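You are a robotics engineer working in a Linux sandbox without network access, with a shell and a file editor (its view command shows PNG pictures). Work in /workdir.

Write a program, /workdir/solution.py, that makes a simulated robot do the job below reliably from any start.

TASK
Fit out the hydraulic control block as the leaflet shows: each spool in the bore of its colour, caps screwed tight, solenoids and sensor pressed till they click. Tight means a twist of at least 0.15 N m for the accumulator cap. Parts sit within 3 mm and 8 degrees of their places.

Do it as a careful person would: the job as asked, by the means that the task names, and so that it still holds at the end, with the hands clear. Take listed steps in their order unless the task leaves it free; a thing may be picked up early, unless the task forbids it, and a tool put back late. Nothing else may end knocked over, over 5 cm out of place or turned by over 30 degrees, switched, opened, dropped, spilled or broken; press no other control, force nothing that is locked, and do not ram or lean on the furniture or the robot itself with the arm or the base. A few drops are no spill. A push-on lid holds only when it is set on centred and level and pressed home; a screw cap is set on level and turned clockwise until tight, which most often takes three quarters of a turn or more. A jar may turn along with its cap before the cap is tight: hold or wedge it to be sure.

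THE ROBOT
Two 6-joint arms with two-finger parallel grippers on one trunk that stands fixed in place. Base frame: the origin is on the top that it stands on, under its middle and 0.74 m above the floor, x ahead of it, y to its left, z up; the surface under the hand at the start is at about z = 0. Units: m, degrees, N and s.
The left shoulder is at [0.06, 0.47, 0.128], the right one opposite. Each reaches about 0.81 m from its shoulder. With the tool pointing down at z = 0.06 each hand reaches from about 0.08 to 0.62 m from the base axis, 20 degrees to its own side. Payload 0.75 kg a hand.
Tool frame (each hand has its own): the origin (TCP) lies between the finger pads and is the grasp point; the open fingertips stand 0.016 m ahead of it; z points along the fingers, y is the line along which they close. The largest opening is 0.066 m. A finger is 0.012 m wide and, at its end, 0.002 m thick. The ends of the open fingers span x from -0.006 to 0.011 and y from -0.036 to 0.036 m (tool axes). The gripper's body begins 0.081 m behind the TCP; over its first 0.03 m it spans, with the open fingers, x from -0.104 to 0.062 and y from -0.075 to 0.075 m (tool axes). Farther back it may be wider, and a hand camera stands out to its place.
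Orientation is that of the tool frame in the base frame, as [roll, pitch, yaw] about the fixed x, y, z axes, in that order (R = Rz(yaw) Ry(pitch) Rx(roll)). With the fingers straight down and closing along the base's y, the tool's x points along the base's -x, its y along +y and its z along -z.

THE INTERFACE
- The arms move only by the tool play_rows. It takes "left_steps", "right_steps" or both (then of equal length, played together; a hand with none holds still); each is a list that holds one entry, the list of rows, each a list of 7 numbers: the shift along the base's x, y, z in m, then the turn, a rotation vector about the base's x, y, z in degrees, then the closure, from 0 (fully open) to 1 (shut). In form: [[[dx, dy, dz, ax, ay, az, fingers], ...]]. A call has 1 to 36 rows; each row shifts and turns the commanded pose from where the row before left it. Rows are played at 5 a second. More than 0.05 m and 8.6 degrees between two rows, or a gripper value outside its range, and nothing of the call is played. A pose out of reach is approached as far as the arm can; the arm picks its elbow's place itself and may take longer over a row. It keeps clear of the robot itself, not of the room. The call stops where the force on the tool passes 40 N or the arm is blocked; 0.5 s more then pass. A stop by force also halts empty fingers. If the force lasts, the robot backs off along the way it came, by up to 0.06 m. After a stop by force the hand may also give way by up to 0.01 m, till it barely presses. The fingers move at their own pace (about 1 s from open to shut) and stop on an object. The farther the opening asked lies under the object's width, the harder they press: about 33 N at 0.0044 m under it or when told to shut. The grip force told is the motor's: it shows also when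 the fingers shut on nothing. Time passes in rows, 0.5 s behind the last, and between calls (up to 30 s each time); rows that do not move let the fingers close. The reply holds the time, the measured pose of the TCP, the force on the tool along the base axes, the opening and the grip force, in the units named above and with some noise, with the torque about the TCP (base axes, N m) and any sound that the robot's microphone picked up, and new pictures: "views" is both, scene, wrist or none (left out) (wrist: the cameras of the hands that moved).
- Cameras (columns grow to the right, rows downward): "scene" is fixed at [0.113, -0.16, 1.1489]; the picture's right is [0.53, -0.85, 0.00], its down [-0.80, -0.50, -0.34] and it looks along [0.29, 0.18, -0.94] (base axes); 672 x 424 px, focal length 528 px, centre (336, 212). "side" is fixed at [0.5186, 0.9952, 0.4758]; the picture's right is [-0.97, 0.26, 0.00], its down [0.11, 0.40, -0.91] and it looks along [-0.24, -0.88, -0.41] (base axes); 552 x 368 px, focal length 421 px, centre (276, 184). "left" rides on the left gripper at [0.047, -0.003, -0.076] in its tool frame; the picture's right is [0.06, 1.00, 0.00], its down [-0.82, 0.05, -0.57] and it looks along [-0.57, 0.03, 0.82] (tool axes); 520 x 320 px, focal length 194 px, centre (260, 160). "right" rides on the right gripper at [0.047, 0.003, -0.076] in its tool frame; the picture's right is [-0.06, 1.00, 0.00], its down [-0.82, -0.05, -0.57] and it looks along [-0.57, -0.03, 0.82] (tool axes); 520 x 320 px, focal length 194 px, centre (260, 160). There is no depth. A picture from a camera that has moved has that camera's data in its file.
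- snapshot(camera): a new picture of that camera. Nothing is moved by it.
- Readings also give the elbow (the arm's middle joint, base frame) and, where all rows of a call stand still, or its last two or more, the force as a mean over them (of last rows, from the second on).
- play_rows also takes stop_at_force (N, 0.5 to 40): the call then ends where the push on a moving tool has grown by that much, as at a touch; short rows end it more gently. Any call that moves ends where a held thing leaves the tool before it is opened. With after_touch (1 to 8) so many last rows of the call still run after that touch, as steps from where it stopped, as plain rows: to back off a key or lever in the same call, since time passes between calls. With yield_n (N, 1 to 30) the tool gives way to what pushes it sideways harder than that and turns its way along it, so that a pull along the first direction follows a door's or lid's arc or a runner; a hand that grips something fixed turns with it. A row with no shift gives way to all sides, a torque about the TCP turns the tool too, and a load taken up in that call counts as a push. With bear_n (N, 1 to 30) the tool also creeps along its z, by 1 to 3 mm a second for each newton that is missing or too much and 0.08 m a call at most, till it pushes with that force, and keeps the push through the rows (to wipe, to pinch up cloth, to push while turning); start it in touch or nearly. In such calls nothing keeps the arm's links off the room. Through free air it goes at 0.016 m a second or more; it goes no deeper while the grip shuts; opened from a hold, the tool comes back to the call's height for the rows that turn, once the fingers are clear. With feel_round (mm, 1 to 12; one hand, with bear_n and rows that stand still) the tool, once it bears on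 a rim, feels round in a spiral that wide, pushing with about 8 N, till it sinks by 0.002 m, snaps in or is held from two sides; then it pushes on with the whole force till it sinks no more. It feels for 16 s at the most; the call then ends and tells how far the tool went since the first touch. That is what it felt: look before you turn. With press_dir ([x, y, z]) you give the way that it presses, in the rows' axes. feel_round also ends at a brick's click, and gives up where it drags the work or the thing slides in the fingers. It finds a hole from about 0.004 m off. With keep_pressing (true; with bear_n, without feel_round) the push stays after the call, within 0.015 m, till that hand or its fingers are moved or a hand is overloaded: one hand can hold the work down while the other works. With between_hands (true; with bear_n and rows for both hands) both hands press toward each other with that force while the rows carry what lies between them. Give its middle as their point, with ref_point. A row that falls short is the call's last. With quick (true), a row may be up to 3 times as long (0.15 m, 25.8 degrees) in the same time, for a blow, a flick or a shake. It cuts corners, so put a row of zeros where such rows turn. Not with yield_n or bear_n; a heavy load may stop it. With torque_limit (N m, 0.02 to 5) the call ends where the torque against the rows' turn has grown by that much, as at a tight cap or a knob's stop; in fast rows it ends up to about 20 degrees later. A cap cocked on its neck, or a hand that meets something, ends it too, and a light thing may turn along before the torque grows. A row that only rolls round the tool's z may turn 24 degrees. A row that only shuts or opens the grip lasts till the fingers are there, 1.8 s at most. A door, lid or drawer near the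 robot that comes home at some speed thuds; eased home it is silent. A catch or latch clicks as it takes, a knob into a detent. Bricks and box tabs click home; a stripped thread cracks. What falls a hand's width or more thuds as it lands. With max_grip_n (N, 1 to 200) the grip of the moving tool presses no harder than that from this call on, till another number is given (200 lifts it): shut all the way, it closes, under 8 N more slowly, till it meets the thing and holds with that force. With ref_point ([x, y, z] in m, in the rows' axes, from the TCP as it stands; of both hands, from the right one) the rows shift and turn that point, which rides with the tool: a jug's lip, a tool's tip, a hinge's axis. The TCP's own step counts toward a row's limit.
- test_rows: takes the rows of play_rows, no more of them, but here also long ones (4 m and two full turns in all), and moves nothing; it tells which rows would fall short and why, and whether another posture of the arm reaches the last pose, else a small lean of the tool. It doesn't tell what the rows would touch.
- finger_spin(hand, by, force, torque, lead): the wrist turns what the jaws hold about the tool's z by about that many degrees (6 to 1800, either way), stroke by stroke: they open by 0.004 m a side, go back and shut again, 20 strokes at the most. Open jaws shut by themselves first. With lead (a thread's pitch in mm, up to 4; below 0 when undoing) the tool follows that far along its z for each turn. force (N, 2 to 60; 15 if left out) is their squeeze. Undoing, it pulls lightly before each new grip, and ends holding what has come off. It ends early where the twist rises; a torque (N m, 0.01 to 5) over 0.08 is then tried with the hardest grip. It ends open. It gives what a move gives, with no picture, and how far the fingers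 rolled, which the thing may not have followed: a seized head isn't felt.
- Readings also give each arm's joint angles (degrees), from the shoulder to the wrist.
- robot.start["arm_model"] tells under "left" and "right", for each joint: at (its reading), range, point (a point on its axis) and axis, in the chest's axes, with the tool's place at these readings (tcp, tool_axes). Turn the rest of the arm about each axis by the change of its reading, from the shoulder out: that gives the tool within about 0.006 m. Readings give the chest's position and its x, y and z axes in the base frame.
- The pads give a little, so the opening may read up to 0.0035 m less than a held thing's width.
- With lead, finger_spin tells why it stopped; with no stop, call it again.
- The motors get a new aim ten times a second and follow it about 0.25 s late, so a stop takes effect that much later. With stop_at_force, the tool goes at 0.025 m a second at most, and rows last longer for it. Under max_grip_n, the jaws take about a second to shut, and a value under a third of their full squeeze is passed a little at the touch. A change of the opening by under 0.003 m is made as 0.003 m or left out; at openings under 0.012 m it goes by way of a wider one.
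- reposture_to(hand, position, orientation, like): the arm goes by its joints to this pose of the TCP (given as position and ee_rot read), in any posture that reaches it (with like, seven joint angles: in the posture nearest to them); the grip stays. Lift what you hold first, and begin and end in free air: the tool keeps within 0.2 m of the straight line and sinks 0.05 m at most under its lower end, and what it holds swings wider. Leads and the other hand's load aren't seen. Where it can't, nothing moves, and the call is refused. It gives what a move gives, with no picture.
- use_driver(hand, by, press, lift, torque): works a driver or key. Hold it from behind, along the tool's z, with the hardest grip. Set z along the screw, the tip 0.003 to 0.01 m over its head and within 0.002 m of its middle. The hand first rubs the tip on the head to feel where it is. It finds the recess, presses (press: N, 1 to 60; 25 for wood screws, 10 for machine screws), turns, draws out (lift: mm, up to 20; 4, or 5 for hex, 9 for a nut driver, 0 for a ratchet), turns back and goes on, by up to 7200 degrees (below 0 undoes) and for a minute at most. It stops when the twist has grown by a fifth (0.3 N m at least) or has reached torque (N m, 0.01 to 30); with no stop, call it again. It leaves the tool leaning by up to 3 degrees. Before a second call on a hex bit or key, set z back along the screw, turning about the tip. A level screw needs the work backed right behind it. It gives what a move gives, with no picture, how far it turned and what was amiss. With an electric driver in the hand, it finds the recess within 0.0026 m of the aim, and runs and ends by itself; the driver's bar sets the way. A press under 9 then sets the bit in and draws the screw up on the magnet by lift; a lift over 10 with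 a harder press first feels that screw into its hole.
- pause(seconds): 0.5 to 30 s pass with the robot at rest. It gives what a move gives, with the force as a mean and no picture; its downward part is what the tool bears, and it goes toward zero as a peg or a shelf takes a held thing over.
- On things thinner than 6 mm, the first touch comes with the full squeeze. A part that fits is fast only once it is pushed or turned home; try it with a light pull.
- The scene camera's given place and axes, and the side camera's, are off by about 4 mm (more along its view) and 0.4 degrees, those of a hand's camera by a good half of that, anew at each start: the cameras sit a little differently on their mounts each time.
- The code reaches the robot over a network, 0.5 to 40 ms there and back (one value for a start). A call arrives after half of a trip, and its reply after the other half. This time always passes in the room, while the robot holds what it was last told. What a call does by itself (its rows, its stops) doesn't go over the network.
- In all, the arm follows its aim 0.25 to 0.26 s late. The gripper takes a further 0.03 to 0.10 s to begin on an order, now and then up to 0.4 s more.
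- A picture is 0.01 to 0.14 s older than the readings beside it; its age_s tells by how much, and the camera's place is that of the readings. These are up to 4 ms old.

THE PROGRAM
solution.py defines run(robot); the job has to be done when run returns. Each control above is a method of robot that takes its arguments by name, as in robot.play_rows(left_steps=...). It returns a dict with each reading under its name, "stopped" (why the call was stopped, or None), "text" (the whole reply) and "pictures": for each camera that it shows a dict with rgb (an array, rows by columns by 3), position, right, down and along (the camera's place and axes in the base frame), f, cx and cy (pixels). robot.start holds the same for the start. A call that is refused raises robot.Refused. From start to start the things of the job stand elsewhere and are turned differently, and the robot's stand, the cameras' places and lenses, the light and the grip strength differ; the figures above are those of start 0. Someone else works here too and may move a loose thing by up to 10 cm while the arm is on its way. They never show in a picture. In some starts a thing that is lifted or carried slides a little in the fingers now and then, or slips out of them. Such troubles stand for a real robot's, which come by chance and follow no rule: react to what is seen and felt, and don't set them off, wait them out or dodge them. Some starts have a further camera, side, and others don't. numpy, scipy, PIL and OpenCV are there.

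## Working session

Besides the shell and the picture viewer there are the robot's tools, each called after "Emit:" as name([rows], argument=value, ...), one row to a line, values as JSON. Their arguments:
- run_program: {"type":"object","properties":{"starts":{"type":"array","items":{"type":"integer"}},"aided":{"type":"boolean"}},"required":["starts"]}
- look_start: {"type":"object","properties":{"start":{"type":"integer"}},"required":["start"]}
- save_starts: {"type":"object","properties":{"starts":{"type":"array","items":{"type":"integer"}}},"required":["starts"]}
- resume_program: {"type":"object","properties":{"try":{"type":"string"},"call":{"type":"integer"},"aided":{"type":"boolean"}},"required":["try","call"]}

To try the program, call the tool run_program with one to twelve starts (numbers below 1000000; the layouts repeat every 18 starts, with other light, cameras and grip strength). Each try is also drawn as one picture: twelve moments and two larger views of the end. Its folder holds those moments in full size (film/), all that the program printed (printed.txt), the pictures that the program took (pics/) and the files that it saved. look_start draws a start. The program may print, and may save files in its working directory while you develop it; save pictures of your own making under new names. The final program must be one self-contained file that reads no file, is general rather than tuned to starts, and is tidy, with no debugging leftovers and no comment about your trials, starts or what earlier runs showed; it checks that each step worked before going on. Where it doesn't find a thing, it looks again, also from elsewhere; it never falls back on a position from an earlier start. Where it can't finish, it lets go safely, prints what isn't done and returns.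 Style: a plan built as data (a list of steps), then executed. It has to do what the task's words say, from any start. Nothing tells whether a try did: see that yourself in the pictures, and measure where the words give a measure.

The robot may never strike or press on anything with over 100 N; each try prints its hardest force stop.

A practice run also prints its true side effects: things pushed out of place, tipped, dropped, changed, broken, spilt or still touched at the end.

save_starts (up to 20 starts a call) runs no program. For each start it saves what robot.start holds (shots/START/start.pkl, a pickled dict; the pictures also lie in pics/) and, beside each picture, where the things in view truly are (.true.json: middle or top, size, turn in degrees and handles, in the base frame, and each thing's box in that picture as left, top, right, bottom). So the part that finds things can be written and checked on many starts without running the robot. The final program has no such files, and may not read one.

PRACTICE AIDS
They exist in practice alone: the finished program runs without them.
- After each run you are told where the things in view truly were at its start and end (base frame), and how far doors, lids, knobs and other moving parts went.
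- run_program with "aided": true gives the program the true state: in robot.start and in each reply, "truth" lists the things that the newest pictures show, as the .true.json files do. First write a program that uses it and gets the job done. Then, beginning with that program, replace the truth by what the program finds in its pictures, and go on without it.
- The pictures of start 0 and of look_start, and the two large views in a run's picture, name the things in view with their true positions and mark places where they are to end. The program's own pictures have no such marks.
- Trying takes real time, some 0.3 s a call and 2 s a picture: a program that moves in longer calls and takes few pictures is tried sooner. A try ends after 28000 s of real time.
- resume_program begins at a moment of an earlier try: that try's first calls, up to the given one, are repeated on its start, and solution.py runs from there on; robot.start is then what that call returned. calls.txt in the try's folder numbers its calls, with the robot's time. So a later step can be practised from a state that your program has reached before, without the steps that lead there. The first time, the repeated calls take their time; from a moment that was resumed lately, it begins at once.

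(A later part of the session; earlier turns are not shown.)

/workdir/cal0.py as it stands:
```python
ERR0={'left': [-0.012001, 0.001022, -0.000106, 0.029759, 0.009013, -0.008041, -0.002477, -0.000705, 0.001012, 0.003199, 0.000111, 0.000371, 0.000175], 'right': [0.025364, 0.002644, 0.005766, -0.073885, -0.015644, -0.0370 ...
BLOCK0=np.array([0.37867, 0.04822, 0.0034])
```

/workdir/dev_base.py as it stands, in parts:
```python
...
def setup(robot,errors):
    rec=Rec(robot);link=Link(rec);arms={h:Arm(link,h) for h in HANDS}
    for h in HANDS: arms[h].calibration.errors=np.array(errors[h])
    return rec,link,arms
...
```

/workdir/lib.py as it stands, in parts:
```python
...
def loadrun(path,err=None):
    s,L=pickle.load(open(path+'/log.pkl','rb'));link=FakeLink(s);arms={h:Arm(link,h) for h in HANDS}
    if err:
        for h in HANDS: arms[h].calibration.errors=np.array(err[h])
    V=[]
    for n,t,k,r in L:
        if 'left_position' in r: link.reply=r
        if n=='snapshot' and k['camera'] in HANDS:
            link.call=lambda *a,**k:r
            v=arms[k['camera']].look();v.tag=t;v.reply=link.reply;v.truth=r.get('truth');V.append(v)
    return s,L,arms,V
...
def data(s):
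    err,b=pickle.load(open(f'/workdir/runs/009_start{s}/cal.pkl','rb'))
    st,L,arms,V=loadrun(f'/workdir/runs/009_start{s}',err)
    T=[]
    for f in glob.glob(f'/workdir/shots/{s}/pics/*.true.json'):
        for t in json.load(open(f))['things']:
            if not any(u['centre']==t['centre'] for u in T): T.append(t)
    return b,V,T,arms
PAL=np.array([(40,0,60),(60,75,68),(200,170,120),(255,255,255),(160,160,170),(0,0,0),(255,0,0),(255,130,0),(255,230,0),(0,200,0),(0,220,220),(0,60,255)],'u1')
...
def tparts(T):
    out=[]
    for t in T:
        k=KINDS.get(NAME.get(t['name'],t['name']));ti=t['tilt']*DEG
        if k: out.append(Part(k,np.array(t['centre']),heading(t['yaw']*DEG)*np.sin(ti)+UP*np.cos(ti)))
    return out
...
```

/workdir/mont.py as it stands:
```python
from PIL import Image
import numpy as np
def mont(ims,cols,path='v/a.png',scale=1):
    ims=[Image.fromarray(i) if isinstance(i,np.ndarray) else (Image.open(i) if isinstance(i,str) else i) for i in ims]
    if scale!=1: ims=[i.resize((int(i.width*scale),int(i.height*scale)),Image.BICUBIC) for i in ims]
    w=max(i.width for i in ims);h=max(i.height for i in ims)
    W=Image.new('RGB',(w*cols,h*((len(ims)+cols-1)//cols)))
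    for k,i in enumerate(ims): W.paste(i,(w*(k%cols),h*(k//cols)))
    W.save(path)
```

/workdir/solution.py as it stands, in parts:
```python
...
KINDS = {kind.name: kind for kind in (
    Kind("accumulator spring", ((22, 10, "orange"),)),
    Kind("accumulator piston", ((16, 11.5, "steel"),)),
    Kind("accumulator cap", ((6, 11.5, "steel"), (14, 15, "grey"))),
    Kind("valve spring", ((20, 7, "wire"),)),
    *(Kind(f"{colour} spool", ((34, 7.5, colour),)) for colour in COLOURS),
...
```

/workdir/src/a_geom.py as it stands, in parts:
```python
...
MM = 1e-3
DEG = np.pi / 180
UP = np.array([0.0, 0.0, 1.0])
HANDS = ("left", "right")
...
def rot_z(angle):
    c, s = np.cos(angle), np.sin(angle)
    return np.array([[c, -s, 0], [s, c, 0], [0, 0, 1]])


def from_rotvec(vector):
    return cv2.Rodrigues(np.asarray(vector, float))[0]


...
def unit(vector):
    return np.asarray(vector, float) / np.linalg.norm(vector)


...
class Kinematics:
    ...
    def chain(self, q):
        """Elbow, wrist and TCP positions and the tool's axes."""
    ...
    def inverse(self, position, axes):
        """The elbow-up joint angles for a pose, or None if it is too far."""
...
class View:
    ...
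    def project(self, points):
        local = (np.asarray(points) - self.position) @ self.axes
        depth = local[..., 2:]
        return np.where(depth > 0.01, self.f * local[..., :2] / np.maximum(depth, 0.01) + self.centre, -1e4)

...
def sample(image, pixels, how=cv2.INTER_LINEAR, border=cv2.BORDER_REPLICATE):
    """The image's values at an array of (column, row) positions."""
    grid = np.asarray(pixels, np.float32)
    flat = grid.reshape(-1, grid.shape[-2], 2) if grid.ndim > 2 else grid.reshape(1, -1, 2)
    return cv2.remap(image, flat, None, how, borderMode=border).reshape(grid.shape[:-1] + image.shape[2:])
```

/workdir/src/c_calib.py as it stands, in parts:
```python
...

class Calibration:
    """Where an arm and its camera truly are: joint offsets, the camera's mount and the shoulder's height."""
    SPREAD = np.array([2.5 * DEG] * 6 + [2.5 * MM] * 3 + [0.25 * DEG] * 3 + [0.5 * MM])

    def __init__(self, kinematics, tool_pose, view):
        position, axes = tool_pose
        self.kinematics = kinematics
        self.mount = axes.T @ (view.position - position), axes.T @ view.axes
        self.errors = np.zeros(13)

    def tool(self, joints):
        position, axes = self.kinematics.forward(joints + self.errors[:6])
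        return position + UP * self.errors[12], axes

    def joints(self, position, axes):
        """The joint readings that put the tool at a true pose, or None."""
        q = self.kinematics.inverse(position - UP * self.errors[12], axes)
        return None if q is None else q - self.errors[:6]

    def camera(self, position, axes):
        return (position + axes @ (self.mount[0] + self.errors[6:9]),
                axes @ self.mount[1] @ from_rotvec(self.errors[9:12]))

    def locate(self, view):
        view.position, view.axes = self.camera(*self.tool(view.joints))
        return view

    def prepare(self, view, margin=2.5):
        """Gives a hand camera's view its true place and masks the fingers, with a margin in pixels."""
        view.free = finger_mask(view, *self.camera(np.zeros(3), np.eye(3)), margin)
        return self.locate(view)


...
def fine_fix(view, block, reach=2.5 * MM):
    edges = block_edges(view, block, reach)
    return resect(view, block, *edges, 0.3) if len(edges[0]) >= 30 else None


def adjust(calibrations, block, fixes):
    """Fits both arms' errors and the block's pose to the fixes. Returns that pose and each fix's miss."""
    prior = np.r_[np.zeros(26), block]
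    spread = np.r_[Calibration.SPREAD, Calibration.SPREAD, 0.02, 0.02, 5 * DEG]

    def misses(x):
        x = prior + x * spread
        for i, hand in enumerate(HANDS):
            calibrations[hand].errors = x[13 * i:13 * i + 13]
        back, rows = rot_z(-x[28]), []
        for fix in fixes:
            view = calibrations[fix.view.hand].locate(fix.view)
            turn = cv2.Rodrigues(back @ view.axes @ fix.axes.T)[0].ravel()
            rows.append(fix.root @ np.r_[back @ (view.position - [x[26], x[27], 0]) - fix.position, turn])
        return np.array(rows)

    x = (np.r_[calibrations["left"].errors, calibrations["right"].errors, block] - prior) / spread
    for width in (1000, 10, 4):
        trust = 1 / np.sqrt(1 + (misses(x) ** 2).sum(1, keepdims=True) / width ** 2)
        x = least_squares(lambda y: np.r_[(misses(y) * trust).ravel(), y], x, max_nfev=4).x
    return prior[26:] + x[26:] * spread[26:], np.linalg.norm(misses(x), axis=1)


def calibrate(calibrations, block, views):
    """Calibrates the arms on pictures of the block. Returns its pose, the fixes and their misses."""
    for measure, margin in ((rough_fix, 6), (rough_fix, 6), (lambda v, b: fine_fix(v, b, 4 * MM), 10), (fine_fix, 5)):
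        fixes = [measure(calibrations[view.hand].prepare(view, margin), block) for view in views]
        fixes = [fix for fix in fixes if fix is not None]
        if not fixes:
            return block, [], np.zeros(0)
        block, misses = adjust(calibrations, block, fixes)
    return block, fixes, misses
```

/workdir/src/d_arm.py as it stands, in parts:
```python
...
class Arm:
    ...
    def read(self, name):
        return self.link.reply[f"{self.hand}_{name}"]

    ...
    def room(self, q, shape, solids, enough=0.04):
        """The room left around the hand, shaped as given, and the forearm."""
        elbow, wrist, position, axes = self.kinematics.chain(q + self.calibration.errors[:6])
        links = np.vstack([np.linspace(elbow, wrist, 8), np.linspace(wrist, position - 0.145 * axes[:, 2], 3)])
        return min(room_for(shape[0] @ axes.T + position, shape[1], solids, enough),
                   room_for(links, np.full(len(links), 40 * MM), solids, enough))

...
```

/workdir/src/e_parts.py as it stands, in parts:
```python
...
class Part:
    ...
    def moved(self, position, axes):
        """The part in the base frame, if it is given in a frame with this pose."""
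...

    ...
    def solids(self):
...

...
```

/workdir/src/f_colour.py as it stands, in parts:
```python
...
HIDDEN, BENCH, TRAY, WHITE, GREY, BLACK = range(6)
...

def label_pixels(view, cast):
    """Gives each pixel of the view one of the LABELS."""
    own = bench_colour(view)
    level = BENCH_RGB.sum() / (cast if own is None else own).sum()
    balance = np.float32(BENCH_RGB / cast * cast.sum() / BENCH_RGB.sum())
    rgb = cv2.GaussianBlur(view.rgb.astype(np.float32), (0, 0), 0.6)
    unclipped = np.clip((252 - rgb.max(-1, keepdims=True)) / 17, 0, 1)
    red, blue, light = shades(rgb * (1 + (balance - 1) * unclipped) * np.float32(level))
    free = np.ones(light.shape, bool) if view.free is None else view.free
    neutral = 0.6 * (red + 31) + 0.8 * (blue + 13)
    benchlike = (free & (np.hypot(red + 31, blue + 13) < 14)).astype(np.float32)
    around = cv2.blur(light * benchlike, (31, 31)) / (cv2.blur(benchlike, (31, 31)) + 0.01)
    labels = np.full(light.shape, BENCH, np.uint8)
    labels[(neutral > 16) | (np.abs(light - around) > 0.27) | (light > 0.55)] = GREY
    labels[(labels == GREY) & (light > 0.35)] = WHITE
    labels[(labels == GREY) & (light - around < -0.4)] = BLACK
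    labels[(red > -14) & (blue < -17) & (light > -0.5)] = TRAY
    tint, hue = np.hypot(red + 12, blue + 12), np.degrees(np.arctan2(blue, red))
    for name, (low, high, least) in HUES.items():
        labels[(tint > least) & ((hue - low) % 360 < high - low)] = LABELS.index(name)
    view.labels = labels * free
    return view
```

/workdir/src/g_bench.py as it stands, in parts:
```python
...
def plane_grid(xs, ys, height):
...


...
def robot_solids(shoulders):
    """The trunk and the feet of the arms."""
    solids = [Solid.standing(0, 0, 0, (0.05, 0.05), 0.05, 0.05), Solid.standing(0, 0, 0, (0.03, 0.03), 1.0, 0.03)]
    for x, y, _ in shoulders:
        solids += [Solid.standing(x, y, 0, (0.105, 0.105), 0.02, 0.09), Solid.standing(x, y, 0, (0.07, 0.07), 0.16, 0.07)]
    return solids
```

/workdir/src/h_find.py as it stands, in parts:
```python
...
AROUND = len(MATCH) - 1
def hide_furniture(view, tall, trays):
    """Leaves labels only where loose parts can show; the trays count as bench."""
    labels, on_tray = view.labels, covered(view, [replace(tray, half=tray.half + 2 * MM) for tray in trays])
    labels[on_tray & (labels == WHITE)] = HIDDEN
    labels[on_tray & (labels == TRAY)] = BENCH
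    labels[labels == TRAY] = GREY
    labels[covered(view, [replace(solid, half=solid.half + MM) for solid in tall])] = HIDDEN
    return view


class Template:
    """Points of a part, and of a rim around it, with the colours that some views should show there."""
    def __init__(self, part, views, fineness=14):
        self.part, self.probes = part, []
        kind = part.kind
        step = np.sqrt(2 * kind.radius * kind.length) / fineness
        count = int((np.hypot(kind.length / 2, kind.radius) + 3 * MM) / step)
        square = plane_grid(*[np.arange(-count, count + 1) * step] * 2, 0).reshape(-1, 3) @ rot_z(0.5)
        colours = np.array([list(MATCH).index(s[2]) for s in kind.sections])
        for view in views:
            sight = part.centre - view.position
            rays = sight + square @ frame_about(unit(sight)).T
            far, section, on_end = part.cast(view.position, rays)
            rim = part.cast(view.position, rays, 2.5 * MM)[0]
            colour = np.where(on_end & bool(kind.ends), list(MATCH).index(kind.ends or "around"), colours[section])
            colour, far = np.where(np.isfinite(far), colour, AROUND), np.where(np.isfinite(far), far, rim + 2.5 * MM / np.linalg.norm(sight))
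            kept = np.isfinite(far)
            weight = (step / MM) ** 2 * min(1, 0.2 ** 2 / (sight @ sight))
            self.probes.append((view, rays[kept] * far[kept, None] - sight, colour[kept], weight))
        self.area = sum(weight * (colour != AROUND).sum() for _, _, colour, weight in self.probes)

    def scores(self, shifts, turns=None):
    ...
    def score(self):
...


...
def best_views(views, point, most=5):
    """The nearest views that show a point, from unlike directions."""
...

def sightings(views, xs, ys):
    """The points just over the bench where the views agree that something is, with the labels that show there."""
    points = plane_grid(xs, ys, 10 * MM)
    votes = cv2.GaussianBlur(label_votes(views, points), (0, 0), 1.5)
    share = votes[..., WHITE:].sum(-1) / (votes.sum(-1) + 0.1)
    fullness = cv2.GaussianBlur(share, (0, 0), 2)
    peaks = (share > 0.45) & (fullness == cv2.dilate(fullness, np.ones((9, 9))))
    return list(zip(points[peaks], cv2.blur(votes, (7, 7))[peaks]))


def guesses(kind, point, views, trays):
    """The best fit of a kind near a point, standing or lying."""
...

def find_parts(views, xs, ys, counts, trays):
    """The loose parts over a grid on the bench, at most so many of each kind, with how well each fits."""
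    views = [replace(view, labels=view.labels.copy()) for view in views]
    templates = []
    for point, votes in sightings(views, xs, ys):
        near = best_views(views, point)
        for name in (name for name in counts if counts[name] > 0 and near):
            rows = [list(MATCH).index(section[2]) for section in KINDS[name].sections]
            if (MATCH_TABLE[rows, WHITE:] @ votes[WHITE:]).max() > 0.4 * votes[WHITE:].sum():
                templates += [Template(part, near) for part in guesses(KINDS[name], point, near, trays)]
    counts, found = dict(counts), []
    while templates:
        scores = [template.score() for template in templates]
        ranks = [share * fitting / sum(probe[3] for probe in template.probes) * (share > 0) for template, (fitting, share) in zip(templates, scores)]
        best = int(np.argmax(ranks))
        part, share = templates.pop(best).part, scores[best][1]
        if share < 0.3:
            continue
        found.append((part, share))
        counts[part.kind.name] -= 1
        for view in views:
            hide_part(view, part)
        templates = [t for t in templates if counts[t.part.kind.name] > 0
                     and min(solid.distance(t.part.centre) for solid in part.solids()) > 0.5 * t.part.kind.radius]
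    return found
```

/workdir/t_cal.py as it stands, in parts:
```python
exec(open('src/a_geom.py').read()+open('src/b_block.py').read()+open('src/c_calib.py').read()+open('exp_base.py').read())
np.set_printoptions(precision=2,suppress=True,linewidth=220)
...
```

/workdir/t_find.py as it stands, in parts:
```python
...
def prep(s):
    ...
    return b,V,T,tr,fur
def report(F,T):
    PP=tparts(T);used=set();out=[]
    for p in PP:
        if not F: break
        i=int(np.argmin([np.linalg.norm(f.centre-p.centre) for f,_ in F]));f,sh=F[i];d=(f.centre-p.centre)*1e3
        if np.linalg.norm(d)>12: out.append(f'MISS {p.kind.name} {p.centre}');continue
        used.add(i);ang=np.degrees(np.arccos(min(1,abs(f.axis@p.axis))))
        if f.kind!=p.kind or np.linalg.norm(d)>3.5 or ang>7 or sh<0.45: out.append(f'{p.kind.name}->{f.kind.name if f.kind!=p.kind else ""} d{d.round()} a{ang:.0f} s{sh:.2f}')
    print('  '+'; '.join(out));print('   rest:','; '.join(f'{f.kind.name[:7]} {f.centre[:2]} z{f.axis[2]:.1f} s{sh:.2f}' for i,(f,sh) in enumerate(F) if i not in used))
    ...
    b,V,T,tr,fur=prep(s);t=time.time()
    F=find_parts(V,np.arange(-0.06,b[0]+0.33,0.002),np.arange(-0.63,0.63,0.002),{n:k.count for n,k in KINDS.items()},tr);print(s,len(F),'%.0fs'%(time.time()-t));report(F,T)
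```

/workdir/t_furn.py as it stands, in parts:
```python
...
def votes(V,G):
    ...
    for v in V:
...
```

```bash
cd /workdir && cat > t_model.py <<'EOF'
exec(open('lib.py').read())
import sys
# per-arm extras: base xy(2), tilt(2), gains(6), links(3), flex(4), backlash by gravity sign q3 (1), sin/cos per joint (12)
GR={'base':(range(13,15),.004),'tilt':(range(15,17),.005),'gain':(range(17,23),.015),'link':(range(23,26),.002),'flex':(range(26,30),.05),'back':(range(30,32),.01)}
N=32
def campose(cal,q,e):
    k=cal.kinematics;el,wr,p,R=k.chain(q);rad=unit((wr-k.shoulder)*[1,1,0]);com=wr+R[:,2]*0.1-R[:,0]*0.02
    fa=unit(wr-el);pitch=(R@rot_z(-q[5]*k.signs[5]))[:,1];g=lambda ax,o:np.cross(com-o,-UP)@ax
    tq=np.array([(com-k.shoulder)@rad,(com-el)@rad,g(fa,wr)*k.signs[3],g(pitch,wr)])
    qq=q+e[:6]+e[17:23]*(q-[0,.3,1.2,0,1.3,0]);qq[1:5]+=e[26:30]*tq*[1,1,3,3];qq[3:5]+=e[30:32]*np.tanh(tq[2:]/0.005)
    el,wr,p,R=k.chain(qq);p=p+unit(el-k.shoulder)*e[23]+unit(wr-el)*e[24]+R[:,2]*e[25]
    T=from_rotvec([e[15],e[16],0]);p=k.shoulder+T@(p-k.shoulder)+[e[13],e[14],e[12]];R=T@R
    return p+R@(cal.mount[0]+e[6:9]),R@cal.mount[1]@from_rotvec(e[9:12])
for s in map(int,sys.argv[1:]):
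    b,V,T,arms=data(s);cal={h:arms[h].calibration for h in HANDS};V=[v for v in V if v.tag=='cal']
    fx=[f for f in (fine_fix(cal[v.hand].prepare(v,5),b) for v in V) if f];out=[]
    for groups in ([],['base'],['tilt'],['gain'],['link'],['flex'],['back'],['base','tilt'],list(GR)):
        sp=np.r_[Calibration.SPREAD,np.zeros(N-13)]
        for g in groups: sp[list(GR[g][0])]=GR[g][1]
        spread=np.r_[sp,sp,.02,.02,.1];on=spread>0;prior=np.r_[np.zeros(2*N),b]
        def mis(y):
            x=prior.copy();x[on]+=y*spread[on];back=rot_z(-x[-1]);R=[]
            for f in fx:
                i=HANDS.index(f.view.hand);p,A=campose(cal[f.view.hand],f.view.joints,x[N*i:N*i+N]);R.append(f.root@np.r_[back@(p-[x[-3],x[-2],0])-f.position,cv2.Rodrigues(back@A@f.axes.T)[0].ravel()])
            return np.array(R)
        r=least_squares(lambda y:np.r_[mis(y).ravel(),y],np.zeros(on.sum()),max_nfev=5);out.append('%s %.0f'%('+'.join(groups)[:9],2*r.cost))
    print(s,' | '.join(out));x=prior.copy();x[on]+=r.x*spread[on]
    for i in (0,1): e=x[N*i:N*i+N];print('    xy',e[13:15]*1e3,'tilt',e[15:17]/DEG,'gain%',e[17:23]*100,'flex',e[26:30]*100,'back',e[30:32]/DEG)
EOF
export OMP_NUM_THREADS=1 OPENBLAS_NUM_THREADS=1; (python3 t_model.py 4 1 > o1.txt 2>&1 & python3 t_model.py 7 16 > o2.txt 2>&1; wait; cat o1.txt o2.txt)
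```

```text
4  665 | base 552 | tilt 441 | gain 542 | link 618 | flex 600 | back 652 | base+tilt 319 | base+tilt 266
    xy [-0.43 -3.  ] tilt [ 0.57 -0.62] gain% [-0.66 -0.55  0.43 -0.02  0.8  -0.15] flex [ 0.51 -5.81 -1.45  2.79] back [0.04 0.33]
    xy [0.23 2.99] tilt [0.22 0.51] gain% [-0.29 -0.09 -0.14  0.07 -0.12 -0.01] flex [-0.85 -0.23  0.48 -0.09] back [-0.   -0.01]
1  125 | base 120 | tilt 90 | gain 118 | link 119 | flex 121 | back 124 | base+tilt 88 | base+tilt 78
    xy [-0.03 -0.95] tilt [ 0.1  -0.15] gain% [-0.05 -0.14  0.28  0.01  0.15  0.02] flex [ 0.5  -1.77  0.57 -0.18] back [-0.02  0.03]
    xy [0.03 0.92] tilt [-0.04 -0.28] gain% [-0.04 -0.18  0.13 -0.    0.17 -0.  ] flex [ 0.77 -1.23  0.13  0.15] back [ 0.01 -0.  ]
7  209 | base 137 | tilt 105 | gain 159 | link 146 | flex 157 | back 202 | base+tilt 61 | base+tilt 46
    xy [0.21 1.57] tilt [-0.19  0.51] gain% [ 0.04 -0.4  -0.25 -0.03  0.09  0.03] flex [ 0.49 -0.55 -0.03  0.42] back [0.06 0.03]
    xy [-0.11 -1.59] tilt [-0.02  0.03] gain% [ 0.05 -0.12 -0.09 -0.29 -0.19 -0.06] flex [ 0.77  0.07 -1.75 -1.42] back [-0.04 -0.07]
16  155 | base 131 | tilt 112 | gain 130 | link 134 | flex 142 | back 153 | base+tilt 102 | base+tilt 71
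    xy [ 0.07 -0.99] tilt [ 0.11 -0.38] gain% [-0.01  0.55  0.22  0.62  0.05 -0.14] flex [-2.09 -1.5   1.92 -0.19] back [-0.04  0.16]
    xy [-0.1  1. ] tilt [-0.14 -0.16] gain% [ 0.01 -0.31  0.1  -0.04  0.1   0.01] flex [ 0.79 -2.81 -0.94  0.77] back [0.03 0.  ]
```

```bash
cd /workdir
python3 - <<'EOF'
s=open('src/c_calib.py').read()
a=s.index('class Calibration:');b=s.index('    def camera(self')
s=s[:a]+'''class Calibration:
    """Where an arm and its camera truly are.

    The errors are the joints' offsets, the shift and turn of the camera's mount, and the shift and tilt of the arm's foot."""
    SPREAD = np.array([2.5 * DEG] * 6 + [2.5 * MM] * 3 + [0.25 * DEG] * 3 + [3 * MM, 3 * MM, 1.2 * MM] + [0.35 * DEG] * 2)

    def __init__(self, kinematics, tool_pose, view):
        position, axes = tool_pose
        self.kinematics = kinematics
        self.mount = axes.T @ (view.position - position), axes.T @ view.axes
        self.set(np.zeros(len(self.SPREAD)))

    def set(self, errors):
        self.errors = errors
        self.tilt = from_rotvec([*errors[15:], 0])
        self.shift = errors[12:15] + self.kinematics.shoulder - self.tilt @ self.kinematics.shoulder

    def chain(self, joints):
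        """The true elbow, wrist and TCP positions and the tool's axes at these joint readings."""
        *points, axes = self.kinematics.chain(joints + self.errors[:6])
        return *(np.array(points) @ self.tilt.T + self.shift), self.tilt @ axes

    def tool(self, joints):
        return self.chain(joints)[2:]

    def joints(self, position, axes):
        """The joint readings that put the tool at a true pose, or None."""
        q = self.kinematics.inverse((position - self.shift) @ self.tilt, self.tilt.T @ axes)
        return None if q is None else q - self.errors[:6]

'''+s[b:]
a=s.index('def adjust(');b=s.index('def calibrate(')
s=s[:a]+'''def adjust(calibrations, block, fixes):
    """Fits both arms' errors and the block's pose to the fixes. Returns that pose and each fix's miss."""
    spread = np.r_[Calibration.SPREAD, Calibration.SPREAD, 0.02, 0.02, 5 * DEG]

    def unpack(x):
        for hand, errors in zip(HANDS, np.split((x * spread)[:-3], 2)):
            calibrations[hand].set(errors)
        return block + (x * spread)[-3:]

    def misses(x):
        *middle, yaw = unpack(x)
        back, rows = rot_z(-yaw), []
        for fix in fixes:
            view = calibrations[fix.view.hand].locate(fix.view)
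            turn = cv2.Rodrigues(back @ view.axes @ fix.axes.T)[0].ravel()
            rows.append(fix.root @ np.r_[back @ (view.position - [*middle, 0]) - fix.position, turn])
        return np.array(rows)

    x = np.r_[calibrations["left"].errors, calibrations["right"].errors, 0, 0, 0] / spread
    for width in (1000, 10, 4):
        trust = 1 / np.sqrt(1 + (misses(x) ** 2).sum(1, keepdims=True) / width ** 2)
        x = least_squares(lambda y: np.r_[(misses(y) * trust).ravel(), y], x, max_nfev=4).x
    return unpack(x), np.linalg.norm(misses(x), axis=1)


'''+s[b:]
open('src/c_calib.py','w').write(s)
s=open('src/d_arm.py').read()
s=s.replace("self.kinematics.chain(q + self.calibration.errors[:6])","self.calibration.chain(q)")
open('src/d_arm.py','w').write(s)
for f in ('lib.py','dev_base.py'):
    s=open(f).read()
    s=s.replace("arms[h].calibration.errors=np.array(err[h])","arms[h].calibration.set(pad(err[h]))").replace("arms[h].calibration.errors=np.array(errors[h])","arms[h].calibration.set(pad(errors[h]))")
    s+="def pad(e): return np.array(e) if len(e)==17 else np.r_[e[:12],0,0,e[12],0,0]\n"
    open(f,'w').write(s)
s=open('src/h_find.py').read()
s=s.replace('''    fullness = cv2.GaussianBlur(share, (0, 0), 2)
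    peaks = (share > 0.45) & (fullness == cv2.dilate(fullness, np.ones((9, 9))))
''','''    fullness = cv2.GaussianBlur(share, (0, 0), 2)
    no_bench = cv2.morphologyEx(np.uint8(votes[..., BENCH] < 0.4 * votes.sum(-1)), cv2.MORPH_OPEN, np.ones((35, 35)))
    peaks = (share > 0.45) & (fullness == cv2.dilate(fullness, np.ones((9, 9)))) & (no_bench == 0)
''')
s=s.replace('''    labels[on_tray & (labels == WHITE)] = HIDDEN''','''    labels[on_tray & (labels == WHITE)] = HIDDEN''')
open('src/h_find.py','w').write(s)
s=open('t_find.py').read()
s=s.replace("PP=tparts(T);used","PP=align(F,tparts(T));used").replace("def report","""def align(F,PP):
    X=np.array([p.centre for p in PP]);Y=np.array([f.centre for f,_ in F]);R=np.eye(3);t=np.zeros(3)
    for lim in (0.016,0.005,0.004):
        Z=X@R.T+t;D=np.linalg.norm(Z[:,None]-Y,axis=-1);ok=D.min(1)<lim;A,B=X[ok],Y[D.argmin(1)][ok];a,b=A-A.mean(0),B-B.mean(0)
        R=rot_z(np.arctan2((a[:,0]*b[:,1]-a[:,1]*b[:,0]).sum(),(a[:,:2]*b[:,:2]).sum()));t=(B.mean(0)-R@A.mean(0))*[1,1,0]
    print('  rms',np.sqrt(((A@R.T+t-B)**2).mean(0))*1e3,ok.sum(),end='')
    return [p.moved(t,R) for p in PP]
def report""").replace("np.arange(-0.06,b[0]+0.33,0.002),np.arange(-0.63,0.63,0.002)","np.arange(-0.12,b[0]+0.36,0.002),np.arange(-0.7,0.7,0.002)")
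open('t_find.py','w').write(s)
EOF
cat > t_recal.py <<'EOF'
exec(open('lib.py').read())
import sys
for s in map(int,sys.argv[1:]):
    b,V,T,arms=data(s);cal={h:arms[h].calibration for h in HANDS};t=time.time()
    b,fx,ms=calibrate(cal,b,[v for v in V if v.tag=='cal']);print(s,b*[1e3,1e3,57.3],ms.round().astype(int),'%.0fs'%(time.time()-t),cal['left'].errors[14]*1e3,cal['right'].errors[14]*1e3)
    pickle.dump(({h:cal[h].errors for h in HANDS},b),open(f'runs/009_start{s}/cal.pkl','wb'))
EOF
cat > par.sh <<'EOF'
#!/bin/bash
# par.sh script "args1" "args2"
export OMP_NUM_THREADS=1 OPENBLAS_NUM_THREADS=1
python3 $1 $2 > o1.txt 2>&1 & python3 $1 $3 > o2.txt 2>&1; wait; cat o1.txt o2.txt
EOF
chmod +x par.sh; ./par.sh t_recal.py "1 4 5 7" "9 10 13 16"; ./par.sh t_find.py "1 4 7" "9 10 13 16"
```

```text
1 [387.32  -0.67  -0.06] [1 2 2 1 2 2 2 1 2 1 1 1 2 1 1 1 2 2 2 2 2 2 2 3] 8s 0.09219469492770808 0.44118823606689317
4 [333.53 -44.18   0.1 ] [ 3  2  2  7  9  2  2  1  3  2 10  4  1  2  1  1  2  1  2  1  2  2  1  3] 8s 0.8047456928732845 0.27161855933771056
5 [281.86  46.32  -0.6 ] [1 2 1 2 1 3 2 2 3 3 2 2 1 1 1 2 1 1 5 3 1 2 3 2] 8s 1.0997969067030764 0.9680038174607551
7 [225.3  150.7    0.44] [1 2 3 2 2 1 1 1 1 1 1 1 1 2 1 1 1 1 1 1 1 1 1 0] 8s 0.3967273871618069 1.0148076520168658
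9 [337.12 -47.96   0.4 ] [1 1 1 2 1 1 1 2 2 1 1 2 1 2 1 1 2 2 1 2 2 2 2 3] 8s -0.39209073169481584 0.8562950503463036
10 [282.71 146.35  -0.13] [2 1 1 2 2 1 2 1 3 2 2 1 1 1 2 2 1 1 1 2 2 1 1 1] 8s 0.7340194753432961 0.14969644585511696
13 [375.93 102.36   0.23] [2 3 1 1 2 1 2 1 1 1 3 2 2 1 1 1 2 1 1 1 1 1 2 1] 9s 0.1765964597953372 1.3007601273984624
16 [374.15 -98.18   0.23] [2 2 2 1 1 3 1 3 2 2 2 3 1 1 1 2 2 3 1 2 2 1 2 2] 7s 0.8772014259051225 0.7667051063987084
1 20 47s
  rms [0.59 0.88 0.22] 12  MISS valve spring [0.21 0.26 0.01]; MISS valve spring [0.53 0.1  0.01]; MISS piston [0.35 0.14 0.01]; MISS strainer [ 0.52 -0.26  0.02]
   rest: cap [ 0.75 -0.71] z-0.0 s0.81; cap [ 0.7  -0.71] z1.0 s0.82; piston [ 0.28 -0.11] z1.0 s0.70; valve s [ 0.34 -0.71] z0.0 s0.76; valve s [ 0.42 -0.71] z0.0 s0.75; straine [0.12 0.7 ] z0.0 s0.74; solenoi [ 0.44 -0.26] z-1.0 s0.57; sensor [ 0.33 -0.14] z0.0 s0.56
4 20 14s
  rms [0.91 0.86 0.27] 11  MISS valve spring [0.22 0.43 0.01]; MISS gold spool [0.1  0.26 0.02]; MISS piston [0.21 0.03 0.01]; MISS strainer [ 0.18 -0.17  0.02]; solenoid->gold spool d[ 1.  1. -6.] a25 s0.65; solenoid-> d[-1. -1.  0.] a88 s0.66
   rest: cap [-0.11 -0.31] z-0.0 s0.81; cap [0.45 0.02] z1.0 s0.80; valve s [ 0.38 -0.18] z0.0 s0.74; straine [-0.12  0.26] z1.0 s0.69; piston [-0.12 -0.24] z1.0 s0.51; solenoi [ 0.2  -0.37] z0.0 s0.68; sensor [ 0.16 -0.01] z0.0 s0.72; solenoi [ 0.59 -0.5 ] z-0.0 s0.36
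7 19 12s
  rms [0.58 0.56 0.61] 12  MISS valve spring [0.26 0.61 0.01]; MISS piston [0.05 0.22 0.01]; piston->strainer d[-5. -6. -2.] a72 s0.58; strainer->valve spring d[-1. -2. -8.] a1 s0.70
   rest: cap [0.36 0.09] z1.0 s0.80; cap [0.33 0.16] z1.0 s0.65; sensor [ 0.36 -0.32] z-0.0 s0.72; solenoi [ 0.36 -0.11] z-0.0 s0.68; piston [0.58 0.42] z-0.0 s0.56
9 19 19s
  rms [0.64 0.53 0.9 ] 13  MISS valve spring [0.11 0.34 0.01]; MISS piston [ 0.19 -0.02  0.01]; MISS strainer [ 0.27 -0.5   0.02]; solenoid-> d[ 0.  0. -3.] a21 s0.66
   rest: cap [ 0.49 -0.29] z1.0 s0.74; valve s [ 0.33 -0.18] z0.0 s0.70; solenoi [ 0.48 -0.38] z-0.0 s0.77; straine [-0.11 -0.23] z0.0 s0.66; piston [-0.11 -0.29] z-0.0 s0.52; sensor [ 0.43 -0.23] z-0.0 s0.65
10 18 14s
  rms [0.65 1.1  0.6 ] 11  valve spring->piston d[-1. -3.  1.] a90 s0.44; MISS valve spring [0.33 0.46 0.02]; MISS gold spool [0.26 0.3  0.02]; piston->strainer d[1. 0. 8.] a0 s0.33; strainer->valve spring d[-1. -2. -8.] a1 s0.70; solenoid->gold spool d[ 5.  0. -6.] a61 s0.64
   rest: cap [0.4  0.08] z1.0 s0.79; valve s [0.13 0.17] z1.0 s0.78; valve s [ 0.11 -0.14] z0.0 s0.73; sensor [0.15 0.07] z-0.0 s0.74
13 20 21s
  rms [0.77 0.39 0.5 ] 12  MISS valve spring [0.12 0.19 0.01]; MISS valve spring [0.26 0.26 0.01]; MISS gold spool [0.22 0.44 0.02]; solenoid->gold spool d[ 4.  1. -6.] a30 s0.72
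   rest: cap [-0.04  0.69] z1.0 s0.79; cap [ 0.5  -0.12] z1.0 s0.76; valve s [ 0.05 -0.35] z0.0 s0.79; valve s [0.01 0.3 ] z-0.0 s0.72; sensor [ 0.48 -0.02] z-0.0 s0.73; solenoi [ 0.44 -0.32] z-0.2 s0.61; solenoi [-0.01  0.7 ] z-1.0 s0.34
16 19 14s
  rms [0.37 0.44 0.53] 14  MISS valve spring [0.5  0.15 0.01]; MISS piston [0.53 0.05 0.01]; solenoid-> d[-0.  0.  0.] a37 s0.61
   rest: cap [ 0.5  -0.32] z1.0 s0.77; valve s [ 0.23 -0.14] z-0.0 s0.69; solenoi [ 0.57 -0.32] z-0.0 s0.68; sensor [ 0.16 -0.21] z-0.0 s0.74; piston [0.75 0.21] z-0.0 s0.38
```

```bash
cd /workdir && cat > t_dbg.py <<'EOF'
exec(open('t_find.py').read().split("if __name__")[0])
def outline(im,v,p,u0,k,col=(255,0,255)):
    for so in p.solids():
        for z in (-1,1):
            a=np.linspace(0,6.3,40);pts=so.centre+np.c_[np.cos(a)*so.half[0],np.sin(a)*so.half[0],0*a+z*so.half[2]]@so.axes.T
            cv2.polylines(im,[(((v.project(pts)-u0+0.5)*k-0.5)*8).astype('i4')],False,col,1,cv2.LINE_AA,3)
def crops(vs,c,parts=(),n=4,size=96,r=0.035):
    ims=[]
    for v in vs[:n]:
        u=v.project(c);h=int(v.f*r/((c-v.position)@v.axes[:,2]))+2;u0=u.round()-h;g=np.stack(np.meshgrid(np.arange(2*h+1),np.arange(2*h+1)),-1)+u0
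        a=cv2.resize(sample(np.ascontiguousarray(v.rgb),g),(size,size),interpolation=cv2.INTER_CUBIC)
        l=cv2.resize(PAL[sample(v.labels,g,cv2.INTER_NEAREST,cv2.BORDER_CONSTANT)],(size,size),interpolation=cv2.INTER_NEAREST)
        for p in parts: outline(l,v,p,u0,size/(2*h+1))
        ims+=[a,l]
    return ims+[np.zeros((size,size,3),'u1')]*(2*n-len(ims))
def probe(V,tr,x,y):
    S=sightings(V,np.arange(-0.08,0.08,0.002)+x,np.arange(-0.08,0.08,0.002)+y);S=sorted(S,key=lambda s:np.hypot(*(s[0][:2]-[x,y])))
    c=np.array([x,y,0.01]);out=[]
    if S and np.hypot(*(S[0][0][:2]-[x,y]))<0.03: c=S[0][0];print((x,y),c,(S[0][1]/S[0][1].sum()*100).round().astype(int))
    else: print((x,y),'no sighting')
    vs=best_views(V,c)
    for k in KINDS.values():
        for p in guesses(k,c,vs,tr):
            t=Template(p,vs);f,sh=t.score();out.append((f/sum(q[3] for q in t.probes),sh,p))
    out.sort(key=lambda o:-o[0]);print('    ','; '.join('%s z%.1f f%.0f s%.2f'%(p.kind.name,p.axis[2],f,sh) for f,sh,p in out[:4]))
    return crops(vs,c,[o[2] for o in out[:1]])
if __name__=='__main__':
    ims=[]
    for s,L in eval(sys.argv[1]).items():
        b,V,T,tr,fur=prep(s)
        for x,y in L: ims+=probe(V,tr,x,y)
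    mont(ims,16)
EOF
python3 t_dbg.py "{4:[(0.22,0.43),(0.21,0.03),(0.18,-0.17),(0.38,-0.18),(0.29,-0.18)],7:[(0.08,0.01),(0.28,0.28),(0.05,0.22)],10:[(0.33,0.46),(0.26,0.3)],13:[(0.12,0.19),(0.05,-0.35)]}"
```

```text
(0.22, 0.43) [0.22 0.44 0.01] [ 0 24  0  7 60  9  0  0  0  0  0  0]
     valve spring z1.0 f126 s0.72; piston z-0.0 f73 s0.30; strainer z-1.0 f47 s0.31
(0.21, 0.03) [0.21 0.03 0.01] [ 0  5  0 80 12  3  0  0  0  0  0  0]
     piston z1.0 f197 s0.72; valve spring z1.0 f129 s0.62; strainer z-0.0 f49 s0.24
(0.18, -0.17) [ 0.18 -0.18  0.01] [ 0 20  0  9 52 19  0  0  0  0  0  0]
     valve spring z1.0 f121 s0.59; strainer z1.0 f111 s0.60; piston z1.0 f86 s0.27
(0.38, -0.18) [ 0.38 -0.19  0.01] [ 0  0  0 16 81  2  0  0  0  0  0  0]
     valve spring z0.0 f163 s0.74; cap z1.0 f159 s0.63; piston z1.0 f131 s0.49; strainer z0.0 f107 s0.63
(0.29, -0.18) [ 0.28 -0.19  0.01] [ 0  0  0  2 17  1  0  0 80  0  0  0]
     gold spool z1.0 f99 s0.61; solenoid z-0.0 f81 s0.66; sensor z0.0 f39 s0.41
(0.08, 0.01) [0.08 0.01 0.01] [ 0 11  0  1 71 17  0  0  0  0  0  0]
     valve spring z1.0 f159 s0.70; piston z1.0 f103 s0.36; strainer z1.0 f99 s0.62; cap z-0.0 f60 s0.30
(0.28, 0.28) [0.27 0.28 0.01] [ 1  3  0 81 12  2  0  2  0  0  0  0]
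     piston z1.0 f181 s0.69; valve spring z-0.0 f143 s0.62; strainer z-0.0 f74 s0.58; gold spool z-0.0 f24 s0.17
(0.05, 0.22) [0.05 0.22 0.01] [ 0  7  0 81  9  2  0  0  0  0  0  0]
     piston z1.0 f219 s0.70; valve spring z1.0 f155 s0.64; strainer z-0.0 f52 s0.24
(0.33, 0.46) no sighting
     
(0.26, 0.3) [0.26 0.31 0.01] [ 0  7  0  0  5  3  0  1 83  0  0  0]
     gold spool z1.0 f111 s0.78; sensor z-1.0 f58 s0.53
(0.12, 0.19) [0.12 0.19 0.01] [ 0 17  0 14 61  6  2  0  0  0  0  0]
     valve spring z1.0 f144 s0.70; piston z0.0 f59 s0.23
(0.05, -0.35) [ 0.06 -0.35  0.01] [ 2  1  0  0 66 30  0  0  0  0  0  0]
     valve spring z0.0 f189 s0.79; cap z1.0 f170 s0.67; piston z0.0 f147 s0.58; strainer z-0.0 f125 s0.56
```

View /workdir/v/a.png

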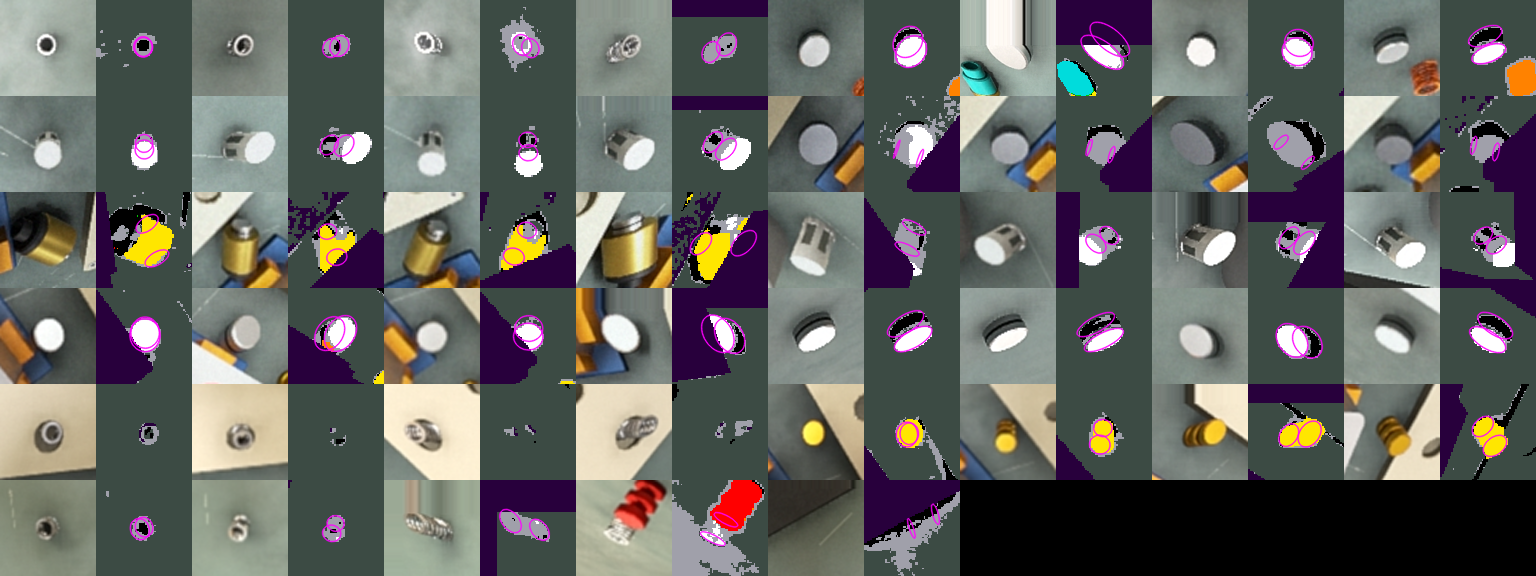

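```bash
cd /workdir && python3 - <<'EOF'
s=open('src/h_find.py').read()
s=s.replace('''        self.area = sum(weight * (colour != AROUND).sum() for _, _, colour, weight in self.probes)
''','''        total = sum(probe[3] for probe in self.probes) * (MM / step) ** 2
        self.probes = [(view, points, colour, weight / total) for view, points, colour, weight in self.probes]
        self.area = sum(weight * (colour != AROUND).sum() for _, _, colour, weight in self.probes)
''').replace("weight = (step / MM) ** 2 * min(1, 0.2 ** 2 / (sight @ sight))","weight = min(1, 0.2 ** 2 / (sight @ sight))")
s=s.replace("ranks = [share * fitting / sum(probe[3] for probe in template.probes) * (share > 0) for template, (fitting, share) in zip(templates, scores)]\n        best = int(np.argmax(ranks))","best = int(np.argmax([max(share, 0) * fitting for fitting, share in scores]))")
s=s.replace('''def sightings(views, xs, ys):
    """The points just over the bench where the views agree that something is, with the labels that show there."""
    points = plane_grid(xs, ys, 10 * MM)
''','''def sightings(views, low, high):
    """The points just over the bench where the views agree that a small thing is, with the labels that show there."""
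    points = plane_grid(*(np.arange(a - 0.05, b + 0.05, 2 * MM) for a, b in zip(low, high)), 10 * MM)
''').replace("    return list(zip(points[peaks]","    peaks &= ((points[..., :2] > low) & (points[..., :2] < high)).all(-1)\n    return list(zip(points[peaks]")
s=s.replace("def find_parts(views, xs, ys,","def find_parts(views, low, high,").replace("sightings(views, xs, ys)","sightings(views, low, high)").replace("over a grid on the bench","between two corners of the bench")
open('src/h_find.py','w').write(s)
s=open('src/f_colour.py').read()
s=s.replace('''    labels[(red > -14) & (blue < -17) & (light > -0.5)] = TRAY
''','''    labels[(red > -14) & (blue < -17) & (light > -0.5)] = TRAY
    labels[(roughness(view.rgb) > 0.05) & (labels <= TRAY)] = GREY
''').replace('''def label_pixels''','''def roughness(rgb):
    """How much fine detail each pixel has around it, such as the turns of a spring."""
    grey = cv2.cvtColor(rgb, cv2.COLOR_RGB2GRAY)
    smooth = cv2.medianBlur(grey, 5)
    return cv2.GaussianBlur(cv2.absdiff(grey, smooth) / (smooth + np.float32(30)), (0, 0), 1.2)


def label_pixels''')
open('src/f_colour.py','w').write(s)
s=open('src/g_bench.py').read()
s=s.replace("(0.105, 0.105), 0.02, 0.09","(0.112, 0.112), 0.02, 0.1")
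open('src/g_bench.py','w').write(s)
s=open('t_find.py').read()
s=s.replace("np.arange(-0.12,b[0]+0.36,0.002),np.arange(-0.7,0.7,0.002)","(-0.05,-0.68),(b[0]+0.33,0.68)")
open('t_find.py','w').write(s)
s=open('t_dbg.py').read()
s=s.replace("np.arange(-0.08,0.08,0.002)+x,np.arange(-0.08,0.08,0.002)+y","(x-0.04,y-0.04),(x+0.04,y+0.04)").replace("f/sum(q[3] for q in t.probes)","f")
open('t_dbg.py','w').write(s)
EOF
./par.sh t_find.py "1 4 7" "9 10 13 16"
```

```text
1 19 31s
  rms [0.54 0.82 0.78] 15  valve spring-> d[ 0. -1. -3.] a89 s0.66; MISS piston [0.35 0.14 0.01]
   rest: cap [ 0.51 -0.12] z1.0 s0.81; solenoi [ 0.44 -0.26] z-1.0 s0.62; piston [ 0.28 -0.11] z1.0 s0.69; sensor [ 0.33 -0.14] z0.0 s0.57
4 20 27s
  rms [0.75 0.89 0.63] 16  valve spring-> d[-1.  2. -2.] a89 s0.67; solenoid-> d[-0. -2.  0.] a89 s0.69
   rest: solenoi [ 0.2  -0.37] z-0.0 s0.70; cap [0.45 0.02] z1.0 s0.83; cap [ 0.37 -0.19] z1.0 s0.64; sensor [ 0.16 -0.01] z0.0 s0.73
7 18 24s
  rms [0.83 0.82 0.47] 14  MISS piston [0.05 0.22 0.01]; MISS piston [0.27 0.28 0.01]
   rest: solenoi [ 0.36 -0.11] z-0.0 s0.68; cap [0.36 0.09] z1.0 s0.79; cap [0.33 0.16] z1.0 s0.66; sensor [ 0.36 -0.32] z-0.0 s0.74
9 20 20s
  rms [0.92 0.55 0.92] 16  valve spring->piston d[-1. -1.  1.] a90 s0.40; piston->valve spring d[-2.  0. -0.] a90 s0.65; solenoid-> d[ 1.  1. -3.] a21 s0.67
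   rest: solenoi [ 0.48 -0.38] z-0.0 s0.77; cap [ 0.49 -0.29] z1.0 s0.75; sensor [ 0.43 -0.23] z-0.0 s0.69; cap [ 0.32 -0.19] z-1.0 s0.55
10 20 23s
  rms [0.76 0.95 0.61] 15  valve spring->piston d[-2. -1.  1.] a90 s0.46; valve spring-> d[ 2.  0. -6.] a89 s0.58; piston->valve spring d[ 1. -2. -1.] a90 s0.63; solenoid-> d[-1. -0.  0.] a88 s0.70
   rest: cap [0.4  0.08] z1.0 s0.81; sensor [0.15 0.07] z0.0 s0.75; cap [ 0.11 -0.13] z1.0 s0.58; valve s [0.13 0.17] z1.0 s0.83
13 19 25s
  rms [0.9  0.58 0.36] 14  MISS valve spring [0.12 0.19 0.01]; MISS valve spring [0.26 0.26 0.01]
   rest: solenoi [ 0.44 -0.32] z-0.3 s0.66; cap [0.07 0.33] z1.0 s0.78; cap [ 0.5  -0.12] z1.0 s0.77; valve s [ 0.23 -0.03] z-0.0 s0.76; valve s [ 0.07 -0.35] z0.0 s0.77
16 20 25s
  rms [0.42 0.43 0.27] 16  solenoid-> d[-0.  0. -0.] a39 s0.64
   rest: solenoi [ 0.56 -0.32] z-0.0 s0.69; cap [ 0.5  -0.32] z1.0 s0.78; sensor [ 0.16 -0.21] z-0.0 s0.75; cap [ 0.22 -0.14] z-1.0 s0.59
```

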